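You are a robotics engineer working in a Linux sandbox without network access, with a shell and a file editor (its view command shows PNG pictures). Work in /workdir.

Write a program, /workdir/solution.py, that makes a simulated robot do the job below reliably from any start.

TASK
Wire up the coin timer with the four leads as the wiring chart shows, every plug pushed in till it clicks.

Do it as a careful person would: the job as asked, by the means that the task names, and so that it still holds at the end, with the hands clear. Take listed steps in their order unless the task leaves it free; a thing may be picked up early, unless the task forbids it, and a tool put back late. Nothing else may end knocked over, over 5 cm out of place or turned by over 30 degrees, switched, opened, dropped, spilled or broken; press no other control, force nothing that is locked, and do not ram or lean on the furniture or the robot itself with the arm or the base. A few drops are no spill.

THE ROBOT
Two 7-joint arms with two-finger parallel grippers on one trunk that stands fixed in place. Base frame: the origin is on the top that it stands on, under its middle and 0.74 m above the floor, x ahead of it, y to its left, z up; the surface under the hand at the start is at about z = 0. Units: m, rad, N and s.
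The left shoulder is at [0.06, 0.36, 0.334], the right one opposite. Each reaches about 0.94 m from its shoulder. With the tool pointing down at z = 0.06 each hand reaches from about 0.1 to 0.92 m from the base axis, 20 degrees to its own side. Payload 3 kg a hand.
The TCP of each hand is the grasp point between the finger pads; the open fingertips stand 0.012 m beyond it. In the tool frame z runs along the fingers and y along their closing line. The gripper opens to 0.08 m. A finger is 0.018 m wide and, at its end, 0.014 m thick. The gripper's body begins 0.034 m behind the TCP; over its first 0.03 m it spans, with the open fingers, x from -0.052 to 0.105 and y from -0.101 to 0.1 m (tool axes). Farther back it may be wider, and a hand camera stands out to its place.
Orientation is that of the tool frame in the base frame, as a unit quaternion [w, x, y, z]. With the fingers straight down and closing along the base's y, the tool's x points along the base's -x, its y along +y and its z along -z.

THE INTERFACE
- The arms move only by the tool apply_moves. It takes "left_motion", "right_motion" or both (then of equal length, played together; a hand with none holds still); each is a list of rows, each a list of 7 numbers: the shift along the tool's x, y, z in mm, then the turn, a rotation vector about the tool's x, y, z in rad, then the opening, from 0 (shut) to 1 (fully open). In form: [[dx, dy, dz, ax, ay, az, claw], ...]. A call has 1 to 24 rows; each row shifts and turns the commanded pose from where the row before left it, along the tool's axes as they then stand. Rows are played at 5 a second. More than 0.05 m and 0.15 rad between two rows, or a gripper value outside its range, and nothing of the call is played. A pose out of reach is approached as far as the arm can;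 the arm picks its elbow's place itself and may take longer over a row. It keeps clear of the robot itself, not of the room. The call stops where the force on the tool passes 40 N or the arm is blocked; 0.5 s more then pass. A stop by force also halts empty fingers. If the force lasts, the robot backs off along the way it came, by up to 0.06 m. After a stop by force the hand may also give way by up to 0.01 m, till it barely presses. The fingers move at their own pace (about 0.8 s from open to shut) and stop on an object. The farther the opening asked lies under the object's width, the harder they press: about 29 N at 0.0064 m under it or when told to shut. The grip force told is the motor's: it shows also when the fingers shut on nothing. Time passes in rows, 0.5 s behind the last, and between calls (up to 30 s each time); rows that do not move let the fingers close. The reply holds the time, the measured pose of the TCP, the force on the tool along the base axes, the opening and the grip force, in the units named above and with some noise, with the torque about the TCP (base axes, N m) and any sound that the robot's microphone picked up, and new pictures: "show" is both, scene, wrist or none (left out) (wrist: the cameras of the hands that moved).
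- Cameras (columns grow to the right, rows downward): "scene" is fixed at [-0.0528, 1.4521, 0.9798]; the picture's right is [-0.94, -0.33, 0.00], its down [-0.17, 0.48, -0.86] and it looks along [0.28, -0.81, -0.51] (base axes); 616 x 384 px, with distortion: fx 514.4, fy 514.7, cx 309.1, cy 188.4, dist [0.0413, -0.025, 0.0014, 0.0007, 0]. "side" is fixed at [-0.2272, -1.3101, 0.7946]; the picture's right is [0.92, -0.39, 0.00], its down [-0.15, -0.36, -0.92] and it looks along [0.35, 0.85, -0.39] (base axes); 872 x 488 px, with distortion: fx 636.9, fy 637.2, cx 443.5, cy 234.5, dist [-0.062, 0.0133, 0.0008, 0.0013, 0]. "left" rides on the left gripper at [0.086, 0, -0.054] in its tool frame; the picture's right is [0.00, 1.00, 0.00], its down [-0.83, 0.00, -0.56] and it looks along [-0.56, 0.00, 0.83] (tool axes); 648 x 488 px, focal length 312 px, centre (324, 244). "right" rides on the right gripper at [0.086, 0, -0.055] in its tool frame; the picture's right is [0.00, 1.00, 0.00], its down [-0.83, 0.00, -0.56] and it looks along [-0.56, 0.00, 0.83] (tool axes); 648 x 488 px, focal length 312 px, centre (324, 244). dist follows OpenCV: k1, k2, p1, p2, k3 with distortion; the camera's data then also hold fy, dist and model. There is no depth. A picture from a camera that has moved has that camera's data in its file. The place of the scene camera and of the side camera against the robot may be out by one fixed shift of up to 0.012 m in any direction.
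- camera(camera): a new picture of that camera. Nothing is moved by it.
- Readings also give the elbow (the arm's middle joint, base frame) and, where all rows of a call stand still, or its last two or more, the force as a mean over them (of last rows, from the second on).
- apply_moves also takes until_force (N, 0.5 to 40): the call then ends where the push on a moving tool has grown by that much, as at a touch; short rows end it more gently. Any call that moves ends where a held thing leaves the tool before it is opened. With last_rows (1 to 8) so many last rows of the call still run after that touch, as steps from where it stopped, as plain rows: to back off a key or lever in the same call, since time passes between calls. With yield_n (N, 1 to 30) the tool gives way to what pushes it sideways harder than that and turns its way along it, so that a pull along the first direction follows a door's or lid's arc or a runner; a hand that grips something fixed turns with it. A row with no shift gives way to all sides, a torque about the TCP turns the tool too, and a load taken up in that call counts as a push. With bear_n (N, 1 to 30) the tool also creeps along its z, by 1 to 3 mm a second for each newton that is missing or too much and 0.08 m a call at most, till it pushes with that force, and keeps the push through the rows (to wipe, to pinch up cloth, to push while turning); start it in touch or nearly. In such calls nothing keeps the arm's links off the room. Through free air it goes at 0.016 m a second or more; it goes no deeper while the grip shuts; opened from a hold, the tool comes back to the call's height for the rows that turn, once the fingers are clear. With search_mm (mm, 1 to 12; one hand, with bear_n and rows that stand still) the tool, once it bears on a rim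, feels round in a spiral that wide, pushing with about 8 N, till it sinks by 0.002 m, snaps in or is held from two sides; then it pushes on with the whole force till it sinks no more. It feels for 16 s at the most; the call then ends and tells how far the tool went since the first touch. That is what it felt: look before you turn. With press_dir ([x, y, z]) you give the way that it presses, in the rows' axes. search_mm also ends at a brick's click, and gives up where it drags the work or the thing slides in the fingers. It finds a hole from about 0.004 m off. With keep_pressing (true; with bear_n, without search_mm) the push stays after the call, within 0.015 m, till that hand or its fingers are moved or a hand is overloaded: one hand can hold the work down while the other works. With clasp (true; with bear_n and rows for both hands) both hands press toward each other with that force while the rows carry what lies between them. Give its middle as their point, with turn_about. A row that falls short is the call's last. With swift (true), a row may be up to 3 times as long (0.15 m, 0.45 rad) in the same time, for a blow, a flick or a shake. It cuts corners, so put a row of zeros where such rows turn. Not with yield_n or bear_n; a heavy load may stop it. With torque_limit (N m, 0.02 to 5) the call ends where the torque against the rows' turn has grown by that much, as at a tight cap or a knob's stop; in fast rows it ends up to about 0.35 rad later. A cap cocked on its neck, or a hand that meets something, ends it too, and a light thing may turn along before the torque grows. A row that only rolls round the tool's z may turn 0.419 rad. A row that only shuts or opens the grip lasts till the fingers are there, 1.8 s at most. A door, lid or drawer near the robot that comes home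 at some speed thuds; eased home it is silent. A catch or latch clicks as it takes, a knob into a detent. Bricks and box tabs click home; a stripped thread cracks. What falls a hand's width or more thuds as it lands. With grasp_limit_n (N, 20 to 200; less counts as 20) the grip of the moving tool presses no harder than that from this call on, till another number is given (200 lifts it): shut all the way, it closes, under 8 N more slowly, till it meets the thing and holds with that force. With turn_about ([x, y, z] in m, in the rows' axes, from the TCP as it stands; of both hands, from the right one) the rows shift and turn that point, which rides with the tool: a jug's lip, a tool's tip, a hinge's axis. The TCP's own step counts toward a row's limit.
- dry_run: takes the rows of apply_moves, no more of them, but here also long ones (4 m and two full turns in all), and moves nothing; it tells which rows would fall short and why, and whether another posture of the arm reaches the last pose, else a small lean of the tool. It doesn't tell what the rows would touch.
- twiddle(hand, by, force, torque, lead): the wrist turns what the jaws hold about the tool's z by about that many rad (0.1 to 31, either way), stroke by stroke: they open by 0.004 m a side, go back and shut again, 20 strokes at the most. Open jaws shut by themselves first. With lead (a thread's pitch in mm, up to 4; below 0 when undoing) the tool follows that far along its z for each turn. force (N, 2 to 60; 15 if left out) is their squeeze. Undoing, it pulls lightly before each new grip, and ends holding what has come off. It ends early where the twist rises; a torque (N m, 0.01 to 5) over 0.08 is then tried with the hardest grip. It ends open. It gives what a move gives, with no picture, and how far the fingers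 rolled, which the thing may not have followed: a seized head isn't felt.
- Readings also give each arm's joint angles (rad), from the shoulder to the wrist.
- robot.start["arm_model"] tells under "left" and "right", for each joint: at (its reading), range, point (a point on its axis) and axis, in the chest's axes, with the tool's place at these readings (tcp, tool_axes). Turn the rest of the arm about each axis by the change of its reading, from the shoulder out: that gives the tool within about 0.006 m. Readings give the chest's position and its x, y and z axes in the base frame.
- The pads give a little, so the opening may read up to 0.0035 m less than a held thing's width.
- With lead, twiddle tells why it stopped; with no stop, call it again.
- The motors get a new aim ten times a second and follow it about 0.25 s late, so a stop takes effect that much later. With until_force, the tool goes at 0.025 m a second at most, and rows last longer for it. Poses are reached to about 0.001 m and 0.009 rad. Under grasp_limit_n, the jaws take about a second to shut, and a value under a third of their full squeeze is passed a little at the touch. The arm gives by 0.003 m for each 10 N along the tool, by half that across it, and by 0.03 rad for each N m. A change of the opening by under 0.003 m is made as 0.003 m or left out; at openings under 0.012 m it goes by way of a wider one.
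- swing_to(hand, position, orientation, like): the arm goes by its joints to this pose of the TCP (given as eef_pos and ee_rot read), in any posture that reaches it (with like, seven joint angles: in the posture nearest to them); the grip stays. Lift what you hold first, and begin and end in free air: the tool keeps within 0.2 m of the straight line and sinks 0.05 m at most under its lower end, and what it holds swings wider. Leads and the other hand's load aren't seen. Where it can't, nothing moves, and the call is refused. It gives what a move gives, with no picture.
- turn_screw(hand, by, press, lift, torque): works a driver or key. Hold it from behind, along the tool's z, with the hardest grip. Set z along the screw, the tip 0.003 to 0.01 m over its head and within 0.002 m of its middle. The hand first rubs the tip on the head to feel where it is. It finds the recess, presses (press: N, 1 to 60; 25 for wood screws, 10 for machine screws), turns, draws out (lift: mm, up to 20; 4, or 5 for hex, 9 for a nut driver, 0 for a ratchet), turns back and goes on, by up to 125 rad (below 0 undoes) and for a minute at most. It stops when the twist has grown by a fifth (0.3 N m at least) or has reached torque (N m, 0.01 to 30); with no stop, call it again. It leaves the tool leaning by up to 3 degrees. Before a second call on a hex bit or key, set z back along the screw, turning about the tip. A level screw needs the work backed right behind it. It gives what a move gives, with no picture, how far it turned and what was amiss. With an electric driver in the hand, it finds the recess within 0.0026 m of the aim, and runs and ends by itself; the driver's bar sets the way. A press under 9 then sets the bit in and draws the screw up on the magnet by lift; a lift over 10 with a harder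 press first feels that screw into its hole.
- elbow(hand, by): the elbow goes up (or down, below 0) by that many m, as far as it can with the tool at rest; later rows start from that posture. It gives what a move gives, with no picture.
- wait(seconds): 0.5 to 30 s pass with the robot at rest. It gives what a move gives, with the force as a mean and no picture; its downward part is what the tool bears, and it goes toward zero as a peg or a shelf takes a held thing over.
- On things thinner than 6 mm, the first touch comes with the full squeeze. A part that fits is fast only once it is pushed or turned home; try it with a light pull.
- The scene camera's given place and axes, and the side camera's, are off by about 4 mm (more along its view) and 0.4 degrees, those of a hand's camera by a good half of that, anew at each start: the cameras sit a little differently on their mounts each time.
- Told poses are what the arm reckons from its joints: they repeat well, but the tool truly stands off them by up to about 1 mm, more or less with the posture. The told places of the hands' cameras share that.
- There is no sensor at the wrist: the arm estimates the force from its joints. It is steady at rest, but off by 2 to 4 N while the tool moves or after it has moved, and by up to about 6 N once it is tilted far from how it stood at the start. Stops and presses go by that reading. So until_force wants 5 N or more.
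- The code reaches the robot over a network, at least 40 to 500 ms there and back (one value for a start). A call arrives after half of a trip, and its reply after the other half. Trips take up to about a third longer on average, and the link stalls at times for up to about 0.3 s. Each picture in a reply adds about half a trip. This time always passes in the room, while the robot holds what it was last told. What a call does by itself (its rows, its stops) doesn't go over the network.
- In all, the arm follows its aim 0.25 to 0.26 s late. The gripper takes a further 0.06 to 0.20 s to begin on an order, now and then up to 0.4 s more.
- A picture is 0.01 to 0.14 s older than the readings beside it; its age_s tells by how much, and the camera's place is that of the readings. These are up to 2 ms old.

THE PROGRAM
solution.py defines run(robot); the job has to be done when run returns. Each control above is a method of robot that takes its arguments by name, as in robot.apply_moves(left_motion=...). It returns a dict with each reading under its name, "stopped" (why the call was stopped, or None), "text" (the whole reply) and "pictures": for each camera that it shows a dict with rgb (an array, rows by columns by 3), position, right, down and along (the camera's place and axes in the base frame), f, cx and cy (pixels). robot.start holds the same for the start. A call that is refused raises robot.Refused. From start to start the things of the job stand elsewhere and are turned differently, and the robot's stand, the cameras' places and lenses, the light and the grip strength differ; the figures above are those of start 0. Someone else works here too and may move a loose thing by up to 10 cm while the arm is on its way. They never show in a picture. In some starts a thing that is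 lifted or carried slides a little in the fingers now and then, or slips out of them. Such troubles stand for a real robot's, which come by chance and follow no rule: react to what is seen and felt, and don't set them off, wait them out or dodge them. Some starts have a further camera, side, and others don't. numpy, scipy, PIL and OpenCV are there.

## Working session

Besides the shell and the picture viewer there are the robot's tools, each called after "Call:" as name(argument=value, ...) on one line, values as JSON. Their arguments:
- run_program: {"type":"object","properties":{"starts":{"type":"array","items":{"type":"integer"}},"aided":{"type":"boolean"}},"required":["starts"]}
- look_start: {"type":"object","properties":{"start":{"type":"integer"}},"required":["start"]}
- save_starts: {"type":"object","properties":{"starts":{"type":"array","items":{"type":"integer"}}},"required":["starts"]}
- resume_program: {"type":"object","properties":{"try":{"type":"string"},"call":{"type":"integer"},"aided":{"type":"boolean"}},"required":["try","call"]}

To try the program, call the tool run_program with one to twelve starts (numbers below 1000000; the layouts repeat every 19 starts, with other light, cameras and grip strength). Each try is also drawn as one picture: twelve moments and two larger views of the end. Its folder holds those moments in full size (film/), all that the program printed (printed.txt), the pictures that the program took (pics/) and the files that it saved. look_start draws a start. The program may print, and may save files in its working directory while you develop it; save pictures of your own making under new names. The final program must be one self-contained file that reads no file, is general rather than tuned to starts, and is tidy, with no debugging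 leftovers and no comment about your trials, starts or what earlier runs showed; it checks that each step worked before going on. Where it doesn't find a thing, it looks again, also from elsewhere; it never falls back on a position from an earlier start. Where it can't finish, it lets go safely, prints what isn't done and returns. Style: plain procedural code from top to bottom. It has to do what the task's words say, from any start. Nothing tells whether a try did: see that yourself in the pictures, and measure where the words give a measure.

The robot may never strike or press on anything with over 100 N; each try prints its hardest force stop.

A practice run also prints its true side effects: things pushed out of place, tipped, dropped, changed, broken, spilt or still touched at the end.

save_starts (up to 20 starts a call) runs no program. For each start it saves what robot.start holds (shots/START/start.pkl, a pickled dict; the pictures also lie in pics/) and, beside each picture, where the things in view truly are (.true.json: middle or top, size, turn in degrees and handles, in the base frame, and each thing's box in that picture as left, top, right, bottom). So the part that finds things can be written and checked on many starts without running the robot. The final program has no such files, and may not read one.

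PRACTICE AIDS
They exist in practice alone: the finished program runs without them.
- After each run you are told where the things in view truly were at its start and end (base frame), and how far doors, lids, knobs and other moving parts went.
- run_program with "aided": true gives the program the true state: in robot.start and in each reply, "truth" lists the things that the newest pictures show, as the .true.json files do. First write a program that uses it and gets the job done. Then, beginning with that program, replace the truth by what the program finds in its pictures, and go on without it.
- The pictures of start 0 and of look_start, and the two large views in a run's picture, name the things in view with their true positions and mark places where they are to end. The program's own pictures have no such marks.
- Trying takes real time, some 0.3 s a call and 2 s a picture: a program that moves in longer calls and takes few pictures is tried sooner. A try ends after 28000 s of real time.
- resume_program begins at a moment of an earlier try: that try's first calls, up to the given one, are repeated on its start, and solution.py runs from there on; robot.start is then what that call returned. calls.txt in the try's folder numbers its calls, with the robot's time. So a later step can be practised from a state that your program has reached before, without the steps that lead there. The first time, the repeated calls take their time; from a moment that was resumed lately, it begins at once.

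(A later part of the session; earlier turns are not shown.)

Call:
run_program(starts=[0,1,2,3,4,5,6,7,8,9,10,11], aided=true)

```text
start 0: the program ran to its end; ended at 15 s after 13 calls; force stops 0; side effects: none; picture: runs/003_start0/film.png
truly, at the start (base frame, m): green lead middle [0.263, 0.317, 0.003]; green plug middle [0.362, 0.394, 0.007], turned -81.0 degrees; green plug middle [0.382, 0.275, 0.007], turned -81.0 degrees; red lead middle [0.283, 0.088, 0.003]; red plug middle [0.398, 0.135, 0.007], turned -97.0 degrees; red plug middle [0.384, 0.016, 0.007], turned -97.0 degrees; blue lead middle [0.28, -0.008, 0.004]; blue plug middle [0.375, 0.071, 0.007], turned -79.0 degrees; blue plug middle [0.398, -0.047, 0.007], turned -79.0 degrees; yellow lead middle [0.26, -0.194, 0.003]; yellow plug middle [0.361, -0.12, 0.007], turned -83.0 degrees; yellow plug middle [0.377, -0.239, 0.007], turned -83.0 degrees; wiring chart middle [0.641, 0.073, 0.163], turned -87.0 degrees
truly, at the end (base frame, m): green lead middle [0.263, 0.317, 0.003]; green plug middle [0.362, 0.394, 0.007], turned -81.0 degrees; green plug middle [0.382, 0.275, 0.007], turned -81.0 degrees; red lead middle [0.283, 0.088, 0.003]; red plug middle [0.398, 0.135, 0.007], turned -97.0 degrees; red plug middle [0.384, 0.016, 0.007], turned -97.0 degrees; blue lead middle [0.28, -0.008, 0.004]; blue plug middle [0.375, 0.071, 0.007], turned -79.0 degrees; blue plug middle [0.398, -0.047, 0.007], turned -79.0 degrees; yellow lead middle [0.26, -0.194, 0.003]; yellow plug middle [0.361, -0.12, 0.007], turned -83.0 degrees; yellow plug middle [0.377, -0.239, 0.007], turned -83.0 degrees; tall bamboo middle [0.365, -0.33, 0.099], turned -55.0 degrees; wiring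 chart middle [0.641, 0.073, 0.163], turned -87.0 degrees; purple kale rosette middle [0.29, -0.345, 0.044], turned -90.0 degrees; short bamboo middle [0.365, -0.385, 0.069], turned -140.0 degrees
go right [ 0.45   -0.1585  0.395 ] err [-0.1 -0.2  0. ] [ 0.002 -0.004 -0.002] F [1.7, 1.0, 0.8] w 0.0801 q [0.333, -0.377, 0.127, 2.302, 0.049, 1.211, 0.436]
go left [0.45 0.45 0.38] err [0.3 0.3 0.3] [ 0.    -0.004  0.   ] F [1.8, -1.3, -0.1] w 0.0801 q [-0.148, -0.49, -0.07, 2.436, -0.035, 1.19, -0.197]
go right [0.42 0.08 0.36] err [0.  0.3 0.2] [-0.0023 -0.0057 -0.0016] F [-0.9, 0.7, 0.7] w 0.0801 q [0.497, 0.218, 0.326, 1.703, 0.206, 1.496, 0.785]
go right [0.33 0.05 0.25] err [-0.5  0.3  0.6] [0.0016 0.0031 0.0042] F [1.9, 0.1, -0.2] w 0.0801 q [0.583, -0.113, 0.443, 2.45, -0.197, 0.693, 1.168]
go right [0.33 0.05 0.13] err [-0.4 -0.6 -0.3] [ 0.0024  0.0051 -0.0038] F [-1.2, 1.6, 0.0] w 0.0801 q [0.581, 0.19, 0.393, 2.475, -0.592, 0.44, 1.499]
go right [ 0.4  -0.25  0.35] err [0.  1.1 0.7] [ 0.004 -0.006  0.004] F [-0.7, 1.3, -0.6] w 0.0801 q [0.377, -0.618, -0.056, 2.611, -0.033, 1.143, 0.342]
go left [0.42 0.1  0.36] err [-0.2 -0.3  0.9] [0.     0.0002 0.    ] F [2.4, 0.1, 0.0] w 0.0801 q [0.145, -0.141, 0.375, 2.108, 0.236, 1.508, 0.454]
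go left [0.35 0.15 0.16] err [-0.5  0.4  0.1] [-0.0061  0.0032  0.0017] F [2.7, 0.7, -0.4] w 0.0801 q [0.188, -0.279, 0.518, 2.899, 0.216, 0.428, 0.504]

start 1: the program ran to its end; ended at 21 s after 13 calls; force stops 0; side effects: none; picture: runs/003_start1/film.png
truly, at the start (base frame, m): green lead middle [0.281, 0.301, 0.004]; green plug middle [0.407, 0.3, 0.007], turned -119.0 degrees; green plug middle [0.349, 0.195, 0.007], turned -119.0 degrees; red lead middle [0.27, 0.242, 0.003]; red plug middle [0.394, 0.248, 0.007], turned -116.0 degrees; red plug middle [0.341, 0.14, 0.007], turned -116.0 degrees; blue lead middle [0.26, 0.023, 0.003]; blue plug middle [0.368, 0.085, 0.007], turned -89.0 degrees; blue plug middle [0.37, -0.035, 0.007], turned -89.0 degrees; yellow lead middle [0.21, -0.127, 0.003]; yellow plug middle [0.336, -0.13, 0.007], turned -120.0 degrees; yellow plug middle [0.276, -0.234, 0.007], turned -120.0 degrees; wiring chart middle [0.627, 0.124, 0.163], turned -92.0 degrees
truly, at the end (base frame, m): green lead middle [0.281, 0.301, 0.004]; green plug middle [0.407, 0.3, 0.007], turned -119.0 degrees; green plug middle [0.349, 0.195, 0.007], turned -119.0 degrees; red lead middle [0.27, 0.242, 0.003]; red plug middle [0.394, 0.248, 0.007], turned -116.0 degrees; red plug middle [0.341, 0.14, 0.007], turned -116.0 degrees; blue lead middle [0.26, 0.023, 0.003]; blue plug middle [0.368, 0.085, 0.007], turned -89.0 degrees; blue plug middle [0.37, -0.035, 0.007], turned -89.0 degrees; yellow lead middle [0.21, -0.127, 0.003]; yellow plug middle [0.336, -0.13, 0.007], turned -120.0 degrees; yellow plug middle [0.276, -0.234, 0.007], turned -120.0 degrees; wiring chart middle [0.627, 0.124, 0.163], turned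 -92.0 degrees; tall bamboo middle [0.365, -0.33, 0.099], turned -55.0 degrees; purple kale rosette middle [0.29, -0.345, 0.044], turned -90.0 degrees; short bamboo middle [0.365, -0.385, 0.069], turned -140.0 degrees
go right [ 0.45   -0.0387  0.4048] err [-0.3  0.  -0.7] [ 0.    -0.002  0.   ] F [0.7, 0.7, -0.4] w 0.0799 q [0.569, -0.175, 0.113, 2.079, 0.019, 1.234, 0.674]
go left [0.45 0.45 0.38] err [-0.7  0.6  0.5] [-0.002 -0.002  0.   ] F [1.4, 0.0, -0.4] w 0.0799 q [-0.188, -0.49, -0.035, 2.436, -0.016, 1.194, -0.215]
go right [0.42 0.08 0.36] err [ 0.  -1.1  0.8] [ 0.0035 -0.0017 -0.0027] F [-0.5, 0.0, -0.1] w 0.0799 q [0.623, 0.206, 0.183, 1.709, 0.239, 1.499, 0.759]
go right [0.33 0.05 0.25] err [-0.4  0.5 -0.3] [0.0018 0.0012 0.0022] F [0.2, 1.2, -0.6] w 0.0799 q [0.717, -0.103, 0.309, 2.449, -0.229, 0.695, 1.194]
go right [0.33 0.05 0.13] err [0.6 0.  0.9] [ 0.0018 -0.0008  0.0022] F [1.0, 1.1, 0.2] w 0.0799 q [0.703, 0.18, 0.274, 2.478, -0.553, 0.428, 1.47]
go right [ 0.4  -0.25  0.35] err [-0.2  0.   0.1] [0.004 0.004 0.   ] F [0.5, 0.6, -0.4] w 0.0799 q [0.478, -0.62, -0.15, 2.606, -0.091, 1.152, 0.393]
go left [0.42 0.1  0.36] err [0.6 0.9 0.9] [-0.002   0.0026  0.0004] F [-0.3, -0.3, -1.0] w 0.0799 q [0.101, -0.141, 0.412, 2.105, 0.241, 1.511, 0.445]
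go left [0.35 0.15 0.16] err [ 0.6 -0.4 -0.8] [ 0.002  -0.0028  0.0001] F [1.3, 1.2, 0.2] w 0.0799 q [0.148, -0.278, 0.565, 2.896, 0.216, 0.422, 0.506]

start 2: the program ran to its end; ended at 21 s after 13 calls; force stops 0; side effects: none; picture: runs/003_start2/film.png
truly, at the start (base frame, m): green lead middle [0.28, 0.363, 0.003]; green plug middle [0.377, 0.444, 0.007], turned -79.0 degrees; green plug middle [0.401, 0.326, 0.007], turned -79.0 degrees; red lead middle [0.218, 0.161, 0.004]; red plug middle [0.327, 0.208, 0.007], turned -98.0 degrees; red plug middle [0.326, 0.086, 0.007], turned -101.0 degrees; blue lead middle [0.26, 0.06, 0.003]; blue plug middle [0.345, 0.154, 0.007], turned -72.0 degrees; blue plug middle [0.38, 0.039, 0.007], turned -72.0 degrees; yellow lead middle [0.287, -0.085, 0.003]; yellow plug middle [0.404, -0.038, 0.007], turned -97.0 degrees; yellow plug middle [0.39, -0.157, 0.007], turned -97.0 degrees; wiring chart middle [0.615, 0.005, 0.163], turned -90.0 degrees; tall bamboo middle [0.365, -0.33, 0.099], turned -55.0 degrees
truly, at the end (base frame, m): green lead middle [0.28, 0.363, 0.003]; green plug middle [0.377, 0.444, 0.007], turned -79.0 degrees; green plug middle [0.401, 0.326, 0.007], turned -79.0 degrees; red lead middle [0.218, 0.161, 0.004]; red plug middle [0.327, 0.208, 0.007], turned -98.0 degrees; red plug middle [0.326, 0.086, 0.007], turned -101.0 degrees; blue lead middle [0.26, 0.06, 0.003]; blue plug middle [0.345, 0.154, 0.007], turned -72.0 degrees; blue plug middle [0.38, 0.039, 0.007], turned -72.0 degrees; yellow lead middle [0.287, -0.085, 0.003]; yellow plug middle [0.404, -0.038, 0.007], turned -97.0 degrees; yellow plug middle [0.39, -0.157, 0.007], turned -97.0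 degrees; tall bamboo middle [0.365, -0.33, 0.099], turned -55.0 degrees; wiring chart middle [0.615, 0.005, 0.163], turned -90.0 degrees; purple kale rosette middle [0.29, -0.345, 0.044], turned -90.0 degrees; short bamboo middle [0.365, -0.385, 0.069], turned -140.0 degrees
go right [ 0.45   -0.0872  0.3769] err [ 0.2 -0.4  0.1] [ 0.002 -0.002  0.002] F [0.6, -1.5, 0.6] w 0.08 q [0.511, -0.25, 0.091, 2.229, 0.024, 1.161, 0.588]
go left [0.45 0.45 0.38] err [-0.2 -0.1 -0.4] [-0.002  0.     0.   ] F [-0.7, -0.1, -1.0] w 0.08 q [-0.052, -0.494, -0.154, 2.436, -0.077, 1.196, -0.159]
go right [0.42 0.08 0.36] err [-0.5  0.7  0.1] [-0.0008  0.0002 -0.0039] F [1.5, -2.1, -0.2] w 0.08 q [0.606, 0.213, 0.204, 1.702, 0.234, 1.503, 0.768]
go right [0.33 0.05 0.25] err [ 0.8 -0.4  0.4] [ 0.0042 -0.005  -0.0016] F [0.2, 1.6, 2.1] w 0.08 q [0.698, -0.108, 0.326, 2.452, -0.23, 0.689, 1.197]
go right [0.33 0.05 0.13] err [-0.9 -0.9 -0.2] [-0.006   0.0051 -0.0006] F [-0.6, -1.0, 1.0] w 0.08 q [0.689, 0.182, 0.291, 2.477, -0.55, 0.44, 1.468]
go right [ 0.4  -0.25  0.35] err [ 0.5 -0.1 -0.3] [ 0.006 -0.004  0.   ] F [1.6, 0.0, -0.9] w 0.08 q [0.468, -0.621, -0.141, 2.611, -0.086, 1.143, 0.387]
go left [0.42 0.1  0.36] err [-1.   0.   0.1] [ 0.0008 -0.0057 -0.0063] F [-1.0, -0.3, -1.6] w 0.08 q [0.237, -0.14, 0.29, 2.112, 0.222, 1.501, 0.459]
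go left [0.35 0.15 0.16] err [-1.6 -0.3  0.2] [-0.0043  0.0052  0.0058] F [1.0, -0.5, -0.8] w 0.08 q [0.258, -0.272, 0.438, 2.901, 0.155, 0.428, 0.555]

start 3: the program ran to its end; ended at 16 s after 13 calls; force stops 0; side effects: none; picture: runs/003_start3/film.png
truly, at the start (base frame, m): green lead middle [0.259, 0.208, 0.003]; green plug middle [0.351, 0.292, 0.007], turned -76.0 degrees; green plug middle [0.382, 0.176, 0.007], turned -77.0 degrees; red lead middle [0.229, 0.168, 0.004]; red plug middle [0.337, 0.231, 0.007], turned -89.0 degrees; red plug middle [0.339, 0.111, 0.007], turned -89.0 degrees; blue lead middle [0.285, -0.01, 0.003]; blue plug middle [0.377, 0.072, 0.007], turned -80.0 degrees; blue plug middle [0.405, -0.045, 0.007], turned -77.0 degrees; yellow lead middle [0.256, -0.016, 0.004]; yellow plug middle [0.377, 0.0, 0.007], turned -115.0 degrees; yellow plug middle [0.339, -0.117, 0.007], turned -113.0 degrees; wiring chart middle [0.641, 0.117, 0.163], turned -89.0 degrees; tall bamboo middle [0.365, -0.33, 0.099], turned -55.0 degrees; desk bell middle [0.89, -0.06, 0.031], turned -90.0 degrees; short bamboo middle [0.365, -0.385, 0.069], turned -140.0 degrees
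truly, at the end (base frame, m): green lead middle [0.259, 0.208, 0.003]; green plug middle [0.351, 0.292, 0.007], turned -76.0 degrees; green plug middle [0.382, 0.176, 0.007], turned -77.0 degrees; red lead middle [0.229, 0.168, 0.004]; red plug middle [0.337, 0.231, 0.007], turned -89.0 degrees; red plug middle [0.339, 0.111, 0.007], turned -89.0 degrees; blue lead middle [0.285, -0.01, 0.003]; blue plug middle [0.377, 0.072, 0.007], turned -80.0 degrees; blue plug middle [0.405, -0.045, 0.007], turned -77.0 degrees; yellow lead middle [0.256, -0.016, 0.004]; yellow plug middle [0.377, 0.0, 0.007], turned -115.0 degrees; yellow plug middle [0.339, -0.117, 0.007], turned -113.0 degrees; tall bamboo middle [0.365, -0.33, 0.099], turned -55.0 degrees; wiring chart middle [0.641, 0.117, 0.163], turned -89.0 degrees; purple kale rosette middle [0.29, -0.345, 0.044], turned -90.0 degrees; short bamboo middle [0.365, -0.385, 0.069], turned -140.0 degrees
go right [ 0.45   -0.1222  0.36  ] err [-0.4 -0.4 -0.1] [ 0.    -0.004 -0.002] F [0.8, 0.0, 0.3] w 0.08 q [0.396, -0.3, 0.14, 2.32, 0.045, 1.117, 0.511]
go left [0.45 0.45 0.38] err [-0.5  0.1  0.2] [ 0.    -0.002 -0.002] F [-1.8, 2.3, -0.5] w 0.08 q [-0.18, -0.49, -0.042, 2.438, -0.019, 1.192, -0.213]
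go right [0.42 0.08 0.36] err [-0.6  0.3  0.5] [-0.0008  0.0026  0.0063] F [-0.1, -0.9, -0.8] w 0.08 q [0.529, 0.22, 0.291, 1.698, 0.215, 1.504, 0.773]
go right [0.33 0.05 0.25] err [ 0.8  0.9 -0.3] [ 0.0006 -0.003  -0.006 ] F [-0.5, -1.1, -0.3] w 0.08 q [0.616, -0.105, 0.408, 2.447, -0.222, 0.693, 1.196]
go right [0.33 0.05 0.13] err [-0.4  0.4 -0.4] [-0.0026 -0.003   0.0058] F [-0.4, -0.8, 0.3] w 0.08 q [0.613, 0.188, 0.365, 2.473, -0.595, 0.44, 1.497]
go right [ 0.4  -0.25  0.35] err [-0.4 -1.  -1.3] [0.004 0.004 0.002] F [0.9, -1.2, -0.9] w 0.08 q [0.4, -0.616, -0.082, 2.611, -0.045, 1.147, 0.349]
go left [0.42 0.1  0.36] err [1.4 0.7 0.3] [0.0004 0.0002 0.002 ] F [1.3, 0.9, 1.0] w 0.08 q [0.11, -0.14, 0.405, 2.105, 0.237, 1.508, 0.449]
go left [0.35 0.15 0.16] err [-0.4 -0.7 -0.7] [ 0.     -0.0028  0.    ] F [1.4, 2.9, 3.3] w 0.08 q [0.155, -0.281, 0.56, 2.899, 0.216, 0.422, 0.51]

start 4: the program ran to its end; ended at 16 s after 13 calls; force stops 0; side effects: none; picture: runs/003_start4/film.png
truly, at the start (base frame, m): green lead middle [0.257, 0.275, 0.003]; green plug middle [0.381, 0.296, 0.007], turned -109.0 degrees; green plug middle [0.343, 0.182, 0.007], turned -106.0 degrees; red lead middle [0.227, 0.155, 0.004]; red plug middle [0.33, 0.233, 0.007], turned -81.0 degrees; red plug middle [0.339, 0.105, 0.007], turned -83.0 degrees; blue lead middle [0.243, 0.002, 0.003]; blue plug middle [0.351, 0.062, 0.007], turned -90.0 degrees; blue plug middle [0.352, -0.058, 0.007], turned -90.0 degrees; yellow lead middle [0.27, -0.112, 0.003]; yellow plug middle [0.403, -0.104, 0.007], turned -122.0 degrees; yellow plug middle [0.339, -0.205, 0.007], turned -122.0 degrees; wiring chart middle [0.625, 0.094, 0.163], turned -87.0 degrees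; tall bamboo middle [0.365, -0.33, 0.099], turned -55.0 degrees; short bamboo middle [0.365, -0.385, 0.069], turned -140.0 degrees; purple kale rosette middle [0.29, -0.345, 0.044], turned -90.0 degrees
truly, at the end (base frame, m): green lead middle [0.257, 0.275, 0.003]; green plug middle [0.381, 0.296, 0.007], turned -109.0 degrees; green plug middle [0.343, 0.182, 0.007], turned -106.0 degrees; red lead middle [0.227, 0.155, 0.004]; red plug middle [0.33, 0.233, 0.007], turned -81.0 degrees; red plug middle [0.339, 0.105, 0.007], turned -83.0 degrees; blue lead middle [0.243, 0.002, 0.003]; blue plug middle [0.351, 0.062, 0.007], turned -90.0 degrees; blue plug middle [0.352, -0.058, 0.007], turned -90.0 degrees; yellow lead middle [0.27, -0.112, 0.003]; yellow plug middle [0.403, -0.104, 0.007], turned -122.0 degrees; yellow plug middle [0.339, -0.205, 0.007], turned -122.0 degrees; tall bamboo middle [0.365, -0.33, 0.099], turned -55.0 degrees; wiring chart middle [0.625, 0.094, 0.163], turned -87.0 degrees; purple kale rosette middle [0.29, -0.345, 0.044], turned -90.0 degrees; short bamboo middle [0.365, -0.385, 0.069], turned -140.0 degrees
go right [ 0.45   -0.1207  0.36  ] err [-0.6 -0.3 -0.6] [ 0.002 -0.004  0.   ] F [-0.5, -0.3, 0.0] w 0.0802 q [0.321, -0.304, 0.213, 2.321, 0.07, 1.115, 0.494]
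go left [0.45 0.45 0.38] err [-0.6  0.1  0.4] [-0.002  0.    -0.004] F [-0.4, -0.3, -0.8] w 0.0802 q [-0.075, -0.494, -0.134, 2.435, -0.066, 1.197, -0.173]
go right [0.42 0.08 0.36] err [-0.7 -0.3  0.3] [-0.0023  0.0002 -0.0016] F [0.6, -1.1, 0.0] w 0.0802 q [0.459, 0.22, 0.368, 1.705, 0.201, 1.499, 0.789]
go right [0.33 0.05 0.25] err [-0.1  0.3  0. ] [ 0.0042 -0.001  -0.0016] F [1.7, -0.7, 0.4] w 0.0802 q [0.543, -0.113, 0.483, 2.452, -0.199, 0.688, 1.176]
go right [0.33 0.05 0.13] err [-0.2 -0.1 -0.1] [0.     0.0012 0.    ] F [0.3, 0.2, 0.0] w 0.0802 q [0.543, 0.194, 0.431, 2.471, -0.614, 0.445, 1.513]
go right [ 0.4  -0.25  0.35] err [0.8 0.1 0.8] [ 0.006 -0.004 -0.002] F [1.1, -0.4, -0.1] w 0.0802 q [0.339, -0.616, -0.024, 2.609, -0.01, 1.141, 0.323]
go left [0.42 0.1  0.36] err [ 0.4 -0.7 -0.5] [0.0023 0.0002 0.0016] F [1.4, 0.0, -0.7] w 0.0802 q [0.215, -0.134, 0.311, 2.107, 0.225, 1.504, 0.464]
go left [0.35 0.15 0.16] err [0.2 0.7 0. ] [0.0018 0.0012 0.0041] F [-0.7, 0.7, -0.7] w 0.0802 q [0.232, -0.269, 0.463, 2.897, 0.154, 0.426, 0.55]

start 5: the program ran to its end; ended at 15 s after 13 calls; force stops 0; side effects: none; picture: runs/003_start5/film.png
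truly, at the start (base frame, m): green lead middle [0.236, 0.408, 0.004]; green plug middle [0.339, 0.48, 0.007], turned -84.0 degrees; green plug middle [0.352, 0.361, 0.007], turned -82.0 degrees; red lead middle [0.27, 0.309, 0.004]; red plug middle [0.393, 0.317, 0.007], turned -116.0 degrees; red plug middle [0.343, 0.207, 0.007], turned -116.0 degrees; blue lead middle [0.288, 0.232, 0.003]; blue plug middle [0.412, 0.224, 0.007], turned -123.0 degrees; blue plug middle [0.347, 0.123, 0.007], turned -123.0 degrees; yellow lead middle [0.265, -0.077, 0.003]; yellow plug middle [0.311, 0.04, 0.007], turned -50.0 degrees; yellow plug middle [0.388, -0.052, 0.007], turned -50.0 degrees; wiring chart middle [0.629, 0.153, 0.163], turned -89.0 degrees; tall bamboo middle [0.365, -0.28, 0.099], turned -55.0 degrees
truly, at the end (base frame, m): green lead middle [0.236, 0.408, 0.004]; green plug middle [0.339, 0.48, 0.007], turned -84.0 degrees; green plug middle [0.352, 0.361, 0.007], turned -82.0 degrees; red lead middle [0.27, 0.309, 0.004]; red plug middle [0.393, 0.317, 0.007], turned -116.0 degrees; red plug middle [0.343, 0.207, 0.007], turned -116.0 degrees; blue lead middle [0.288, 0.232, 0.003]; blue plug middle [0.412, 0.224, 0.007], turned -123.0 degrees; blue plug middle [0.347, 0.123, 0.007], turned -123.0 degrees; yellow lead middle [0.265, -0.077, 0.003]; yellow plug middle [0.311, 0.04, 0.007], turned -50.0 degrees; yellow plug middle [0.388, -0.052, 0.007], turned -50.0 degrees; tall bamboo middle [0.365, -0.28, 0.099], turned -55.0 degrees; wiring chart middle [0.629, 0.153, 0.163], turned -89.0 degrees; short bamboo middle [0.365, -0.335, 0.069], turned -140.0 degrees; purple kale rosette middle [0.29, -0.295, 0.044], turned -90.0 degrees
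go right [ 0.45   -0.0528  0.36  ] err [-0.7 -0.5 -0.7] [ 0.    -0.004  0.   ] F [0.1, -0.4, 0.1] w 0.08 q [0.497, -0.18, 0.162, 2.201, 0.03, 1.115, 0.644]
go left [0.45 0.45 0.38] err [ 0.1 -0.5  0.1] [0.002 0.    0.   ] F [-0.5, -0.4, -1.7] w 0.08 q [-0.295, -0.489, 0.061, 2.435, 0.028, 1.194, -0.25]
go right [0.42 0.08 0.36] err [-0.5  0.5  0.9] [-0.0008 -0.0017 -0.0039] F [-2.3, -1.8, -3.3] w 0.08 q [0.569, 0.213, 0.246, 1.702, 0.225, 1.501, 0.773]
go right [0.33 0.05 0.25] err [ 0.2 -0.2 -0.1] [ 0.     -0.0008  0.    ] F [-0.5, 1.2, -0.1] w 0.08 q [0.658, -0.108, 0.367, 2.45, -0.22, 0.693, 1.187]
go right [0.33 0.05 0.13] err [-0.8  0.   0.6] [-0.002   0.0012 -0.0002] F [1.5, 0.3, -0.1] w 0.08 q [0.651, 0.183, 0.328, 2.477, -0.569, 0.436, 1.482]
go right [ 0.4  -0.25  0.35] err [ 2.1  0.  -1.3] [ 0.004 -0.004  0.006] F [-3.8, 1.0, -1.1] w 0.08 q [0.431, -0.613, -0.11, 2.609, -0.066, 1.14, 0.361]
go left [0.42 0.1  0.36] err [ 0.  -0.6 -0.6] [0.0008 0.0026 0.0039] F [0.0, 0.0, -2.2] w 0.08 q [0.0, -0.147, 0.513, 2.105, 0.251, 1.513, 0.44]
go left [0.35 0.15 0.16] err [0.7 0.4 0.6] [-0.0039 -0.0028 -0.0022] F [-1.3, -1.0, -0.5] w 0.08 q [0.047, -0.304, 0.686, 2.892, 0.321, 0.435, 0.428]

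start 6: the program ran to its end; ended at 19 s after 13 calls; force stops 0; side effects: none; picture: runs/003_start6/film.png
truly, at the start (base frame, m): green lead middle [0.305, 0.389, 0.003]; green plug middle [0.422, 0.435, 0.007], turned -97.0 degrees; green plug middle [0.407, 0.316, 0.007], turned -97.0 degrees; red lead middle [0.294, 0.191, 0.003]; red plug middle [0.387, 0.274, 0.007], turned -77.0 degrees; red plug middle [0.413, 0.157, 0.007], turned -77.0 degrees; blue lead middle [0.237, 0.071, 0.003]; blue plug middle [0.36, 0.089, 0.007], turned -111.0 degrees; blue plug middle [0.318, -0.023, 0.007], turned -111.0 degrees; yellow lead middle [0.146, -0.181, 0.003]; yellow plug middle [0.233, -0.09, 0.007], turned -72.0 degrees; yellow plug middle [0.27, -0.204, 0.007], turned -72.0 degrees; wiring chart middle [0.632, 0.175, 0.163], turned -94.0 degrees; tall bamboo middle [0.365, -0.33, 0.099], turned -55.0 degrees; desk bell middle [0.89, -0.06, 0.031], turned -90.0 degrees; short bamboo middle [0.365, -0.385, 0.069], turned -140.0 degrees
truly, at the end (base frame, m): green lead middle [0.305, 0.389, 0.003]; green plug middle [0.422, 0.435, 0.007], turned -97.0 degrees; green plug middle [0.407, 0.316, 0.007], turned -97.0 degrees; red lead middle [0.294, 0.191, 0.003]; red plug middle [0.387, 0.274, 0.007], turned -77.0 degrees; red plug middle [0.413, 0.157, 0.007], turned -77.0 degrees; blue lead middle [0.237, 0.071, 0.003]; blue plug middle [0.36, 0.089, 0.007], turned -111.0 degrees; blue plug middle [0.318, -0.023, 0.007], turned -111.0 degrees; yellow lead middle [0.146, -0.181, 0.003]; yellow plug middle [0.233, -0.09, 0.007], turned -72.0 degrees; yellow plug middle [0.27, -0.204, 0.007], turned -72.0 degrees; tall bamboo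 middle [0.365, -0.33, 0.099], turned -55.0 degrees; wiring chart middle [0.632, 0.175, 0.163], turned -94.0 degrees; purple kale rosette middle [0.29, -0.345, 0.044], turned -90.0 degrees; short bamboo middle [0.365, -0.385, 0.069], turned -140.0 degrees
go right [ 0.45   -0.1405  0.36  ] err [-0.6 -0.  -0.3] [ 0.002 -0.006  0.   ] F [0.5, 3.4, 1.0] w 0.0799 q [0.386, -0.33, 0.119, 2.351, 0.042, 1.114, 0.48]
go left [0.45 0.45 0.38] err [-0.4  0.3 -0.2] [-0.002 -0.004  0.   ] F [0.0, 1.4, -0.5] w 0.0799 q [-0.157, -0.49, -0.063, 2.44, -0.03, 1.19, -0.202]
go right [0.42 0.08 0.36] err [-0.7  0.   0.1] [-0.0035  0.0026  0.0027] F [2.7, 0.9, 4.1] w 0.0799 q [0.531, 0.218, 0.29, 1.702, 0.215, 1.503, 0.775]
go right [0.33 0.05 0.25] err [0.9 0.2 0.1] [ 0.0068 -0.0008 -0.0073] F [2.2, 1.5, 2.5] w 0.0799 q [0.618, -0.11, 0.407, 2.45, -0.211, 0.688, 1.19]
go right [0.33 0.05 0.13] err [-0.8 -1.1 -0.1] [-0.0024 -0.001   0.0038] F [2.5, 0.3, 0.5] w 0.0799 q [0.614, 0.185, 0.361, 2.477, -0.593, 0.44, 1.497]
go right [ 0.4  -0.25  0.35] err [0.5 0.7 0.1] [-0.002  0.002  0.004] F [1.6, 0.9, 1.2] w 0.0799 q [0.407, -0.613, -0.084, 2.604, -0.052, 1.15, 0.356]
go left [0.42 0.1  0.36] err [ 0.1 -1.1 -0.4] [ 0.0035 -0.0057 -0.0027] F [2.7, 1.4, 0.4] w 0.0799 q [0.138, -0.14, 0.386, 2.108, 0.232, 1.503, 0.454]
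go left [0.35 0.15 0.16] err [-0.9  0.7  0.8] [-0.0081  0.0072  0.0016] F [0.3, 0.5, 1.7] w 0.0799 q [0.187, -0.284, 0.522, 2.899, 0.227, 0.433, 0.492]

start 7: the program ran to its end; ended at 15 s after 13 calls; force stops 0; side effects: none; picture: runs/003_start7/film.png
truly, at the start (base frame, m): green lead middle [0.267, 0.371, 0.003]; green plug middle [0.389, 0.403, 0.007], turned -104.0 degrees; green plug middle [0.36, 0.286, 0.007], turned -104.0 degrees; red lead middle [0.195, 0.135, 0.004]; red plug middle [0.298, 0.204, 0.007], turned -85.0 degrees; red plug middle [0.309, 0.083, 0.007], turned -86.0 degrees; blue lead middle [0.272, 0.048, 0.003]; blue plug middle [0.341, 0.151, 0.007], turned -63.0 degrees; blue plug middle [0.397, 0.045, 0.007], turned -63.0 degrees; yellow lead middle [0.193, -0.045, 0.004]; yellow plug middle [0.302, 0.018, 0.007], turned -89.0 degrees; yellow plug middle [0.305, -0.102, 0.007], turned -88.0 degrees; wiring chart middle [0.623, 0.156, 0.163], turned -90.0 degrees; desk bell middle [0.89, -0.06, 0.031], turned -90.0 degrees; tall bamboo middle [0.365, -0.33, 0.099], turned -55.0 degrees
truly, at the end (base frame, m): green lead middle [0.267, 0.371, 0.003]; green plug middle [0.389, 0.403, 0.007], turned -104.0 degrees; green plug middle [0.36, 0.286, 0.007], turned -104.0 degrees; red lead middle [0.195, 0.135, 0.004]; red plug middle [0.298, 0.204, 0.007], turned -85.0 degrees; red plug middle [0.309, 0.083, 0.007], turned -86.0 degrees; blue lead middle [0.272, 0.048, 0.003]; blue plug middle [0.341, 0.151, 0.007], turned -63.0 degrees; blue plug middle [0.397, 0.045, 0.007], turned -63.0 degrees; yellow lead middle [0.193, -0.045, 0.004]; yellow plug middle [0.302, 0.018, 0.007], turned -89.0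 degrees; yellow plug middle [0.305, -0.102, 0.007], turned -88.0 degrees; wiring chart middle [0.623, 0.156, 0.163], turned -90.0 degrees; tall bamboo middle [0.365, -0.33, 0.099], turned -55.0 degrees; purple kale rosette middle [0.29, -0.345, 0.044], turned -90.0 degrees; short bamboo middle [0.365, -0.385, 0.069], turned -140.0 degrees
go right [ 0.45   -0.0809  0.36  ] err [-0.1 -0.2  0.5] [ 0.    -0.002  0.   ] F [0.4, 1.0, 0.6] w 0.08 q [0.478, -0.229, 0.134, 2.248, 0.033, 1.119, 0.595]
go left [0.45 0.45 0.38] err [ 0.5  0.8 -0.4] [-0.002  0.002  0.   ] F [-0.1, -0.3, -1.0] w 0.08 q [-0.002, -0.496, -0.199, 2.433, -0.099, 1.197, -0.141]
go right [0.42 0.08 0.36] err [-0.5  0.5  0. ] [-0.0004  0.0002 -0.002 ] F [-0.8, -0.4, 0.5] w 0.08 q [0.572, 0.215, 0.243, 1.7, 0.225, 1.503, 0.771]
go right [0.33 0.05 0.25] err [ 0.9 -1.   0.4] [-0.0038  0.0012 -0.0024] F [0.6, 2.0, -0.1] w 0.08 q [0.661, -0.108, 0.361, 2.449, -0.222, 0.7, 1.189]
go right [0.33 0.05 0.13] err [-0.7  0.7 -0.8] [0.0033 0.0012 0.0064] F [-0.8, 1.8, 0.8] w 0.08 q [0.658, 0.187, 0.319, 2.477, -0.576, 0.426, 1.482]
go right [ 0.4  -0.25  0.35] err [-1.2 -0.2  0.2] [ 0.004 -0.006 -0.002] F [0.0, 2.2, 0.9] w 0.08 q [0.445, -0.627, -0.12, 2.615, -0.075, 1.145, 0.38]
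go left [0.42 0.1  0.36] err [-0.2 -0.4 -0.3] [0.0047 0.0002 0.0032] F [-2.2, 0.1, -0.6] w 0.08 q [0.286, -0.133, 0.243, 2.108, 0.216, 1.504, 0.473]
go left [0.35 0.15 0.16] err [-0.2 -0.2 -0.1] [-0.0037 -0.0008 -0.0062] F [-1.3, -0.3, 0.5] w 0.08 q [0.293, -0.265, 0.394, 2.901, 0.119, 0.415, 0.567]

start 8: the program ran to its end; ended at 13 s after 13 calls; force stops 0; side effects: none; picture: runs/003_start8/film.png
truly, at the start (base frame, m): green lead middle [0.279, 0.432, 0.003]; green plug middle [0.385, 0.5, 0.007], turned -86.0 degrees; green plug middle [0.394, 0.38, 0.007], turned -86.0 degrees; red lead middle [0.283, 0.183, 0.004]; red plug middle [0.392, 0.223, 0.007], turned -93.0 degrees; red plug middle [0.387, 0.103, 0.007], turned -93.0 degrees; blue lead middle [0.281, 0.07, 0.003]; blue plug middle [0.385, 0.139, 0.007], turned -85.0 degrees; blue plug middle [0.394, 0.019, 0.007], turned -85.0 degrees; yellow lead middle [0.187, 0.046, 0.003]; yellow plug middle [0.294, 0.112, 0.007], turned -88.0 degrees; yellow plug middle [0.301, -0.008, 0.007], turned -87.0 degrees; wiring chart middle [0.637, 0.134, 0.163], turned -92.0 degrees
truly, at the end (base frame, m): green lead middle [0.279, 0.432, 0.003]; green plug middle [0.385, 0.5, 0.007], turned -86.0 degrees; green plug middle [0.394, 0.38, 0.007], turned -86.0 degrees; red lead middle [0.283, 0.183, 0.004]; red plug middle [0.392, 0.223, 0.007], turned -93.0 degrees; red plug middle [0.387, 0.103, 0.007], turned -93.0 degrees; blue lead middle [0.281, 0.07, 0.003]; blue plug middle [0.385, 0.139, 0.007], turned -85.0 degrees; blue plug middle [0.394, 0.019, 0.007], turned -85.0 degrees; yellow lead middle [0.187, 0.046, 0.003]; yellow plug middle [0.294, 0.112, 0.007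], turned -88.0 degrees; yellow plug middle [0.301, -0.008, 0.007], turned -87.0 degrees; tall bamboo middle [0.365, -0.23, 0.099], turned -55.0 degrees; wiring chart middle [0.637, 0.134, 0.163], turned -92.0 degrees; middle bamboo middle [0.365, -0.34, 0.084], turned -20.0 degrees; short bamboo middle [0.365, -0.285, 0.069], turned -140.0 degrees
go right [0.45   0.0719 0.3878] err [-0.1 -0.3 -0.3] [ 0.002 -0.002  0.   ] F [0.5, -1.9, 0.4] w 0.08 q [0.742, 0.066, 0.096, 1.841, -0.007, 1.23, 0.841]
go left [0.45 0.45 0.38] err [-0.2  0.  -0.2] [ 0.002  0.    -0.002] F [1.0, -0.9, -0.2] w 0.08 q [-0.265, -0.489, 0.033, 2.436, 0.016, 1.194, -0.243]
go right [0.42 0.08 0.36] err [-0.3  0.4  0.1] [ 0.0004 -0.0017  0.002 ] F [0.1, -0.2, 1.1] w 0.08 q [0.698, 0.209, 0.105, 1.7, 0.25, 1.506, 0.75]
go right [0.33 0.05 0.25] err [-0.2  0.   0.5] [0.     0.0012 0.    ] F [1.0, 0.0, 0.5] w 0.08 q [0.796, -0.105, 0.229, 2.45, -0.239, 0.698, 1.203]
go right [0.33 0.05 0.13] err [-0.4 -0.5 -0.5] [0.     0.0012 0.    ] F [0.8, -1.8, 0.6] w 0.08 q [0.782, 0.178, 0.199, 2.482, -0.529, 0.421, 1.454]
go right [ 0.4  -0.25  0.35] err [-0.6  0.6  0. ] [ 0.    -0.006 -0.002] F [0.3, -1.7, -0.8] w 0.08 q [0.539, -0.632, -0.201, 2.611, -0.131, 1.152, 0.431]
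go left [0.42 0.1  0.36] err [ 0.7 -1.   0.5] [ 0.0047 -0.0076  0.0032] F [0.5, -1.1, -0.7] w 0.08 q [0.03, -0.147, 0.487, 2.105, 0.244, 1.508, 0.447]
go left [0.35 0.15 0.16] err [-0.3 -0.1  0.1] [-0.0042  0.0092  0.0038] F [0.5, 0.1, 0.6] w 0.08 q [0.068, -0.297, 0.661, 2.889, 0.307, 0.447, 0.442]

start 9: the program ran to its end; ended at 14 s after 13 calls; force stops 0; side effects: none; picture: runs/003_start9/film.png
truly, at the start (base frame, m): green lead middle [0.275, 0.253, 0.003]; green plug middle [0.388, 0.313, 0.007], turned -90.0 degrees; green plug middle [0.383, 0.193, 0.007], turned -93.0 degrees; red lead middle [0.283, 0.22, 0.004]; red plug middle [0.393, 0.28, 0.007], turned -90.0 degrees; red plug middle [0.391, 0.16, 0.007], turned -91.0 degrees; blue lead middle [0.214, 0.075, 0.003]; blue plug middle [0.337, 0.09, 0.007], turned -112.0 degrees; blue plug middle [0.292, -0.021, 0.007], turned -112.0 degrees; yellow lead middle [0.287, -0.212, 0.003]; yellow plug middle [0.383, -0.132, 0.007], turned -79.0 degrees; yellow plug middle [0.407, -0.249, 0.007], turned -79.0 degrees; wiring chart middle [0.648, 0.072, 0.163], turned -92.0 degrees; tall bamboo middle [0.365, -0.33, 0.099], turned -55.0 degrees
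truly, at the end (base frame, m): green lead middle [0.275, 0.253, 0.003]; green plug middle [0.388, 0.313, 0.007], turned -90.0 degrees; green plug middle [0.383, 0.193, 0.007], turned -93.0 degrees; red lead middle [0.283, 0.22, 0.004]; red plug middle [0.393, 0.28, 0.007], turned -90.0 degrees; red plug middle [0.391, 0.16, 0.007], turned -91.0 degrees; blue lead middle [0.214, 0.075, 0.003]; blue plug middle [0.337, 0.09, 0.007], turned -112.0 degrees; blue plug middle [0.292, -0.021, 0.007], turned -112.0 degrees; yellow lead middle [0.287, -0.212, 0.003]; yellow plug middle [0.383, -0.132, 0.007], turned -79.0 degrees; yellow plug middle [0.407, -0.249, 0.007], turned -79.0 degrees; tall bamboo middle [0.365, -0.33, 0.099], turned -55.0 degrees; wiring chart middle [0.648, 0.072, 0.163], turned -92.0 degrees; purple kale rosette middle [0.29, -0.345, 0.044], turned -90.0 degrees; short bamboo middle [0.365, -0.385, 0.069], turned -140.0 degrees
go right [ 0.45   -0.0663  0.3921] err [ 0.   0.1 -0.7] [ 0.002 -0.004  0.   ] F [-1.1, 1.6, 0.5] w 0.0801 q [0.531, -0.22, 0.106, 2.161, 0.024, 1.199, 0.627]
go left [0.45 0.45 0.38] err [-0.9  0.1 -0.1] [-0.002 -0.002  0.   ] F [3.1, 1.1, 0.0] w 0.0801 q [-0.091, -0.494, -0.12, 2.438, -0.059, 1.194, -0.176]
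go right [0.42 0.08 0.36] err [0.1 0.7 0.9] [ 0.0016  0.0002 -0.0023] F [-0.1, 0.7, 1.3] w 0.0801 q [0.609, 0.213, 0.201, 1.7, 0.234, 1.503, 0.766]
go right [0.33 0.05 0.25] err [ 0.4 -1.2 -0.4] [0.0018 0.0012 0.0022] F [-1.7, 2.1, 2.0] w 0.0801 q [0.7, -0.108, 0.323, 2.454, -0.227, 0.691, 1.19]
go right [0.33 0.05 0.13] err [-1.3  0.3 -0.5] [-0.0004  0.0012  0.004 ] F [-2.6, 1.2, 3.0] w 0.0801 q [0.691, 0.183, 0.288, 2.478, -0.559, 0.429, 1.475]
go right [ 0.4  -0.25  0.35] err [-0.8 -0.2  1.4] [ 0.    -0.004 -0.004] F [-3.4, 1.3, 0.5] w 0.0801 q [0.471, -0.627, -0.141, 2.609, -0.091, 1.152, 0.396]
go left [0.42 0.1  0.36] err [-0.6 -1.   0.4] [-0.0016  0.0002  0.0023] F [1.4, 1.5, 1.6] w 0.0801 q [0.199, -0.138, 0.325, 2.108, 0.232, 1.504, 0.461]
go left [0.35 0.15 0.16] err [ 0.4  1.8 -0.2] [-0.002  -0.0008 -0.0001] F [1.3, 2.5, 1.1] w 0.0801 q [0.223, -0.274, 0.471, 2.901, 0.168, 0.422, 0.534]

start 10: the program ran to its end; ended at 20 s after 13 calls; force stops 0; side effects: none; picture: runs/003_start10/film.png
truly, at the start (base frame, m): green lead middle [0.266, 0.387, 0.003]; green plug middle [0.391, 0.376, 0.007], turned -123.0 degrees; green plug middle [0.326, 0.276, 0.007], turned -123.0 degrees; red lead middle [0.26, 0.078, 0.003]; red plug middle [0.326, 0.183, 0.007], turned -61.0 degrees; red plug middle [0.384, 0.078, 0.007], turned -61.0 degrees; blue lead middle [0.274, -0.125, 0.004]; blue plug middle [0.331, -0.014, 0.007], turned -56.0 degrees; blue plug middle [0.397, -0.114, 0.007], turned -56.0 degrees; yellow lead middle [0.247, -0.194, 0.003]; yellow plug middle [0.372, -0.184, 0.007], turned -113.0 degrees; yellow plug middle [0.324, -0.294, 0.007], turned -113.0 degrees; wiring chart middle [0.64, 0.056, 0.163], turned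 -88.0 degrees; tall bamboo middle [0.365, -0.38, 0.099], turned -55.0 degrees
truly, at the end (base frame, m): green lead middle [0.266, 0.387, 0.003]; green plug middle [0.391, 0.376, 0.007], turned -123.0 degrees; green plug middle [0.326, 0.276, 0.007], turned -123.0 degrees; red lead middle [0.26, 0.078, 0.003]; red plug middle [0.326, 0.183, 0.007], turned -61.0 degrees; red plug middle [0.384, 0.078, 0.007], turned -61.0 degrees; blue lead middle [0.274, -0.125, 0.004]; blue plug middle [0.331, -0.014, 0.007], turned -56.0 degrees; blue plug middle [0.397, -0.114, 0.007], turned -56.0 degrees; yellow lead middle [0.247, -0.194, 0.003]; yellow plug middle [0.372, -0.184, 0.007], turned -113.0 degrees; yellow plug middle [0.324, -0.294, 0.007], turned -113.0 degrees; tall bamboo middle [0.365, -0.38, 0.099], turned -55.0 degrees; wiring chart middle [0.64, 0.056, 0.163], turned -88.0 degrees; purple kale rosette middle [0.29, -0.395, 0.044], turned -90.0 degrees; short bamboo middle [0.365, -0.435, 0.069], turned -140.0 degrees
go right [ 0.45   -0.2334  0.4087] err [ 0.  -0.1 -0.2] [0. 0. 0.] F [0.7, 0.2, 0.2] w 0.08 q [0.201, -0.469, 0.096, 2.347, 0.045, 1.262, 0.272]
go left [0.45 0.45 0.38] err [0.9 0.4 0.1] [ 0.    -0.002  0.   ] F [0.6, -0.6, -0.9] w 0.08 q [-0.101, -0.489, -0.11, 2.435, -0.056, 1.192, -0.178]
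go right [0.42 0.08 0.36] err [0.3 0.  0.1] [-0.0008 -0.0017 -0.0039] F [-0.8, -0.6, 1.3] w 0.08 q [0.429, 0.222, 0.4, 1.707, 0.195, 1.492, 0.794]
go right [0.33 0.05 0.25] err [-0.9 -0.6  0.9] [0.002  0.0031 0.0002] F [-0.3, 0.7, 0.3] w 0.08 q [0.511, -0.12, 0.515, 2.454, -0.182, 0.691, 1.159]
go right [0.33 0.05 0.13] err [ 0.4 -0.6 -0.8] [-0.0062 -0.001   0.0014] F [0.3, 0.8, 0.2] w 0.08 q [0.515, 0.199, 0.459, 2.468, -0.634, 0.454, 1.525]
go right [ 0.4  -0.25  0.35] err [ 1.1 -0.1 -0.2] [ 0.    -0.002  0.004] F [-0.9, 1.7, -0.6] w 0.08 q [0.314, -0.611, -0.002, 2.609, -0.002, 1.143, 0.311]
go left [0.42 0.1  0.36] err [-0.3  0.8  0.5] [-0.0023  0.0002 -0.0016] F [-0.6, -0.6, -0.4] w 0.08 q [0.188, -0.141, 0.332, 2.11, 0.232, 1.506, 0.454]
go left [0.35 0.15 0.16] err [-1.5 -0.6  0.3] [ 0.002  -0.0008  0.0001] F [-0.6, 0.0, 0.4] w 0.08 q [0.22, -0.276, 0.487, 2.899, 0.169, 0.426, 0.543]

start 11: the program ran to its end; ended at 22 s after 13 calls; force stops 0; side effects: none; picture: runs/003_start11/film.png
truly, at the start (base frame, m): green lead middle [0.286, 0.225, 0.003]; green plug middle [0.38, 0.309, 0.007], turned -76.0 degrees; green plug middle [0.407, 0.192, 0.007], turned -77.0 degrees; red lead middle [0.254, 0.174, 0.004]; red plug middle [0.36, 0.248, 0.007], turned -80.0 degrees; red plug middle [0.363, 0.133, 0.007], turned -80.0 degrees; blue lead middle [0.247, 0.031, 0.003]; blue plug middle [0.369, 0.056, 0.007], turned -107.0 degrees; blue plug middle [0.334, -0.058, 0.007], turned -107.0 degrees; yellow lead middle [0.202, -0.16, 0.003]; yellow plug middle [0.316, -0.108, 0.007], turned -94.0 degrees; yellow plug middle [0.309, -0.227, 0.007], turned -94.0 degrees; wiring chart middle [0.624, 0.003, 0.163], turned -91.0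 degrees; tall bamboo middle [0.365, -0.33, 0.099], turned -55.0 degrees; desk bell middle [0.89, -0.06, 0.031], turned -90.0 degrees
truly, at the end (base frame, m): green lead middle [0.286, 0.225, 0.003]; green plug middle [0.38, 0.309, 0.007], turned -76.0 degrees; green plug middle [0.407, 0.192, 0.007], turned -77.0 degrees; red lead middle [0.254, 0.174, 0.004]; red plug middle [0.36, 0.248, 0.007], turned -80.0 degrees; red plug middle [0.363, 0.133, 0.007], turned -80.0 degrees; blue lead middle [0.247, 0.031, 0.003]; blue plug middle [0.369, 0.056, 0.007], turned -107.0 degrees; blue plug middle [0.334, -0.058, 0.007], turned -107.0 degrees; yellow lead middle [0.202, -0.16, 0.003]; yellow plug middle [0.316, -0.108, 0.007], turned -94.0 degrees; yellow plug middle [0.309, -0.227, 0.007], turned -94.0 degrees; tall bamboo middle [0.365, -0.33, 0.099], turned -55.0 degrees; wiring chart middle [0.624, 0.003, 0.163], turned -91.0 degrees; purple kale rosette middle [0.29, -0.345, 0.044], turned -90.0 degrees; short bamboo middle [0.365, -0.385, 0.069], turned -140.0 degrees
go right [ 0.45   -0.0512  0.36  ] err [-0.6  0.1 -0.5] [ 0.    -0.004 -0.002] F [0.8, 0.3, 0.5] w 0.08 q [0.527, -0.175, 0.136, 2.194, 0.024, 1.117, 0.653]
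go left [0.45 0.45 0.38] err [-0.1  0.1 -0.3] [ 0.    -0.002 -0.002] F [0.4, -0.7, 0.7] w 0.08 q [-0.187, -0.489, -0.035, 2.438, -0.017, 1.19, -0.213]
go right [0.42 0.08 0.36] err [-1.2  0.   0. ] [-0.0043  0.0002 -0.0012] F [1.2, -0.3, 0.3] w 0.08 q [0.595, 0.211, 0.216, 1.703, 0.229, 1.504, 0.77]
go right [0.33 0.05 0.25] err [ 0.5  0.4 -0.2] [ 0.0038 -0.0008  0.0024] F [-0.2, -0.1, 0.0] w 0.08 q [0.688, -0.105, 0.337, 2.449, -0.223, 0.691, 1.189]
go right [0.33 0.05 0.13] err [ 0.4 -0.8  0.2] [-0.002   0.0012 -0.0002] F [-0.3, 0.0, 0.5] w 0.08 q [0.677, 0.183, 0.3, 2.477, -0.562, 0.433, 1.475]
go right [ 0.4  -0.25  0.35] err [-0.5  0.2 -0.1] [ 0.004 -0.002  0.004] F [0.8, 0.0, 0.4] w 0.08 q [0.456, -0.623, -0.127, 2.613, -0.079, 1.147, 0.38]
go left [0.42 0.1  0.36] err [ 0.3  0.5 -0.1] [-0.0016 -0.0037  0.0023] F [-0.8, -0.2, 0.8] w 0.08 q [0.105, -0.145, 0.412, 2.11, 0.241, 1.503, 0.449]
go left [0.35 0.15 0.16] err [ 0.3 -0.3 -0.3] [ 0.0021  0.0032 -0.0019] F [-0.7, 1.1, 1.0] w 0.08 q [0.152, -0.279, 0.56, 2.892, 0.218, 0.435, 0.501]
```

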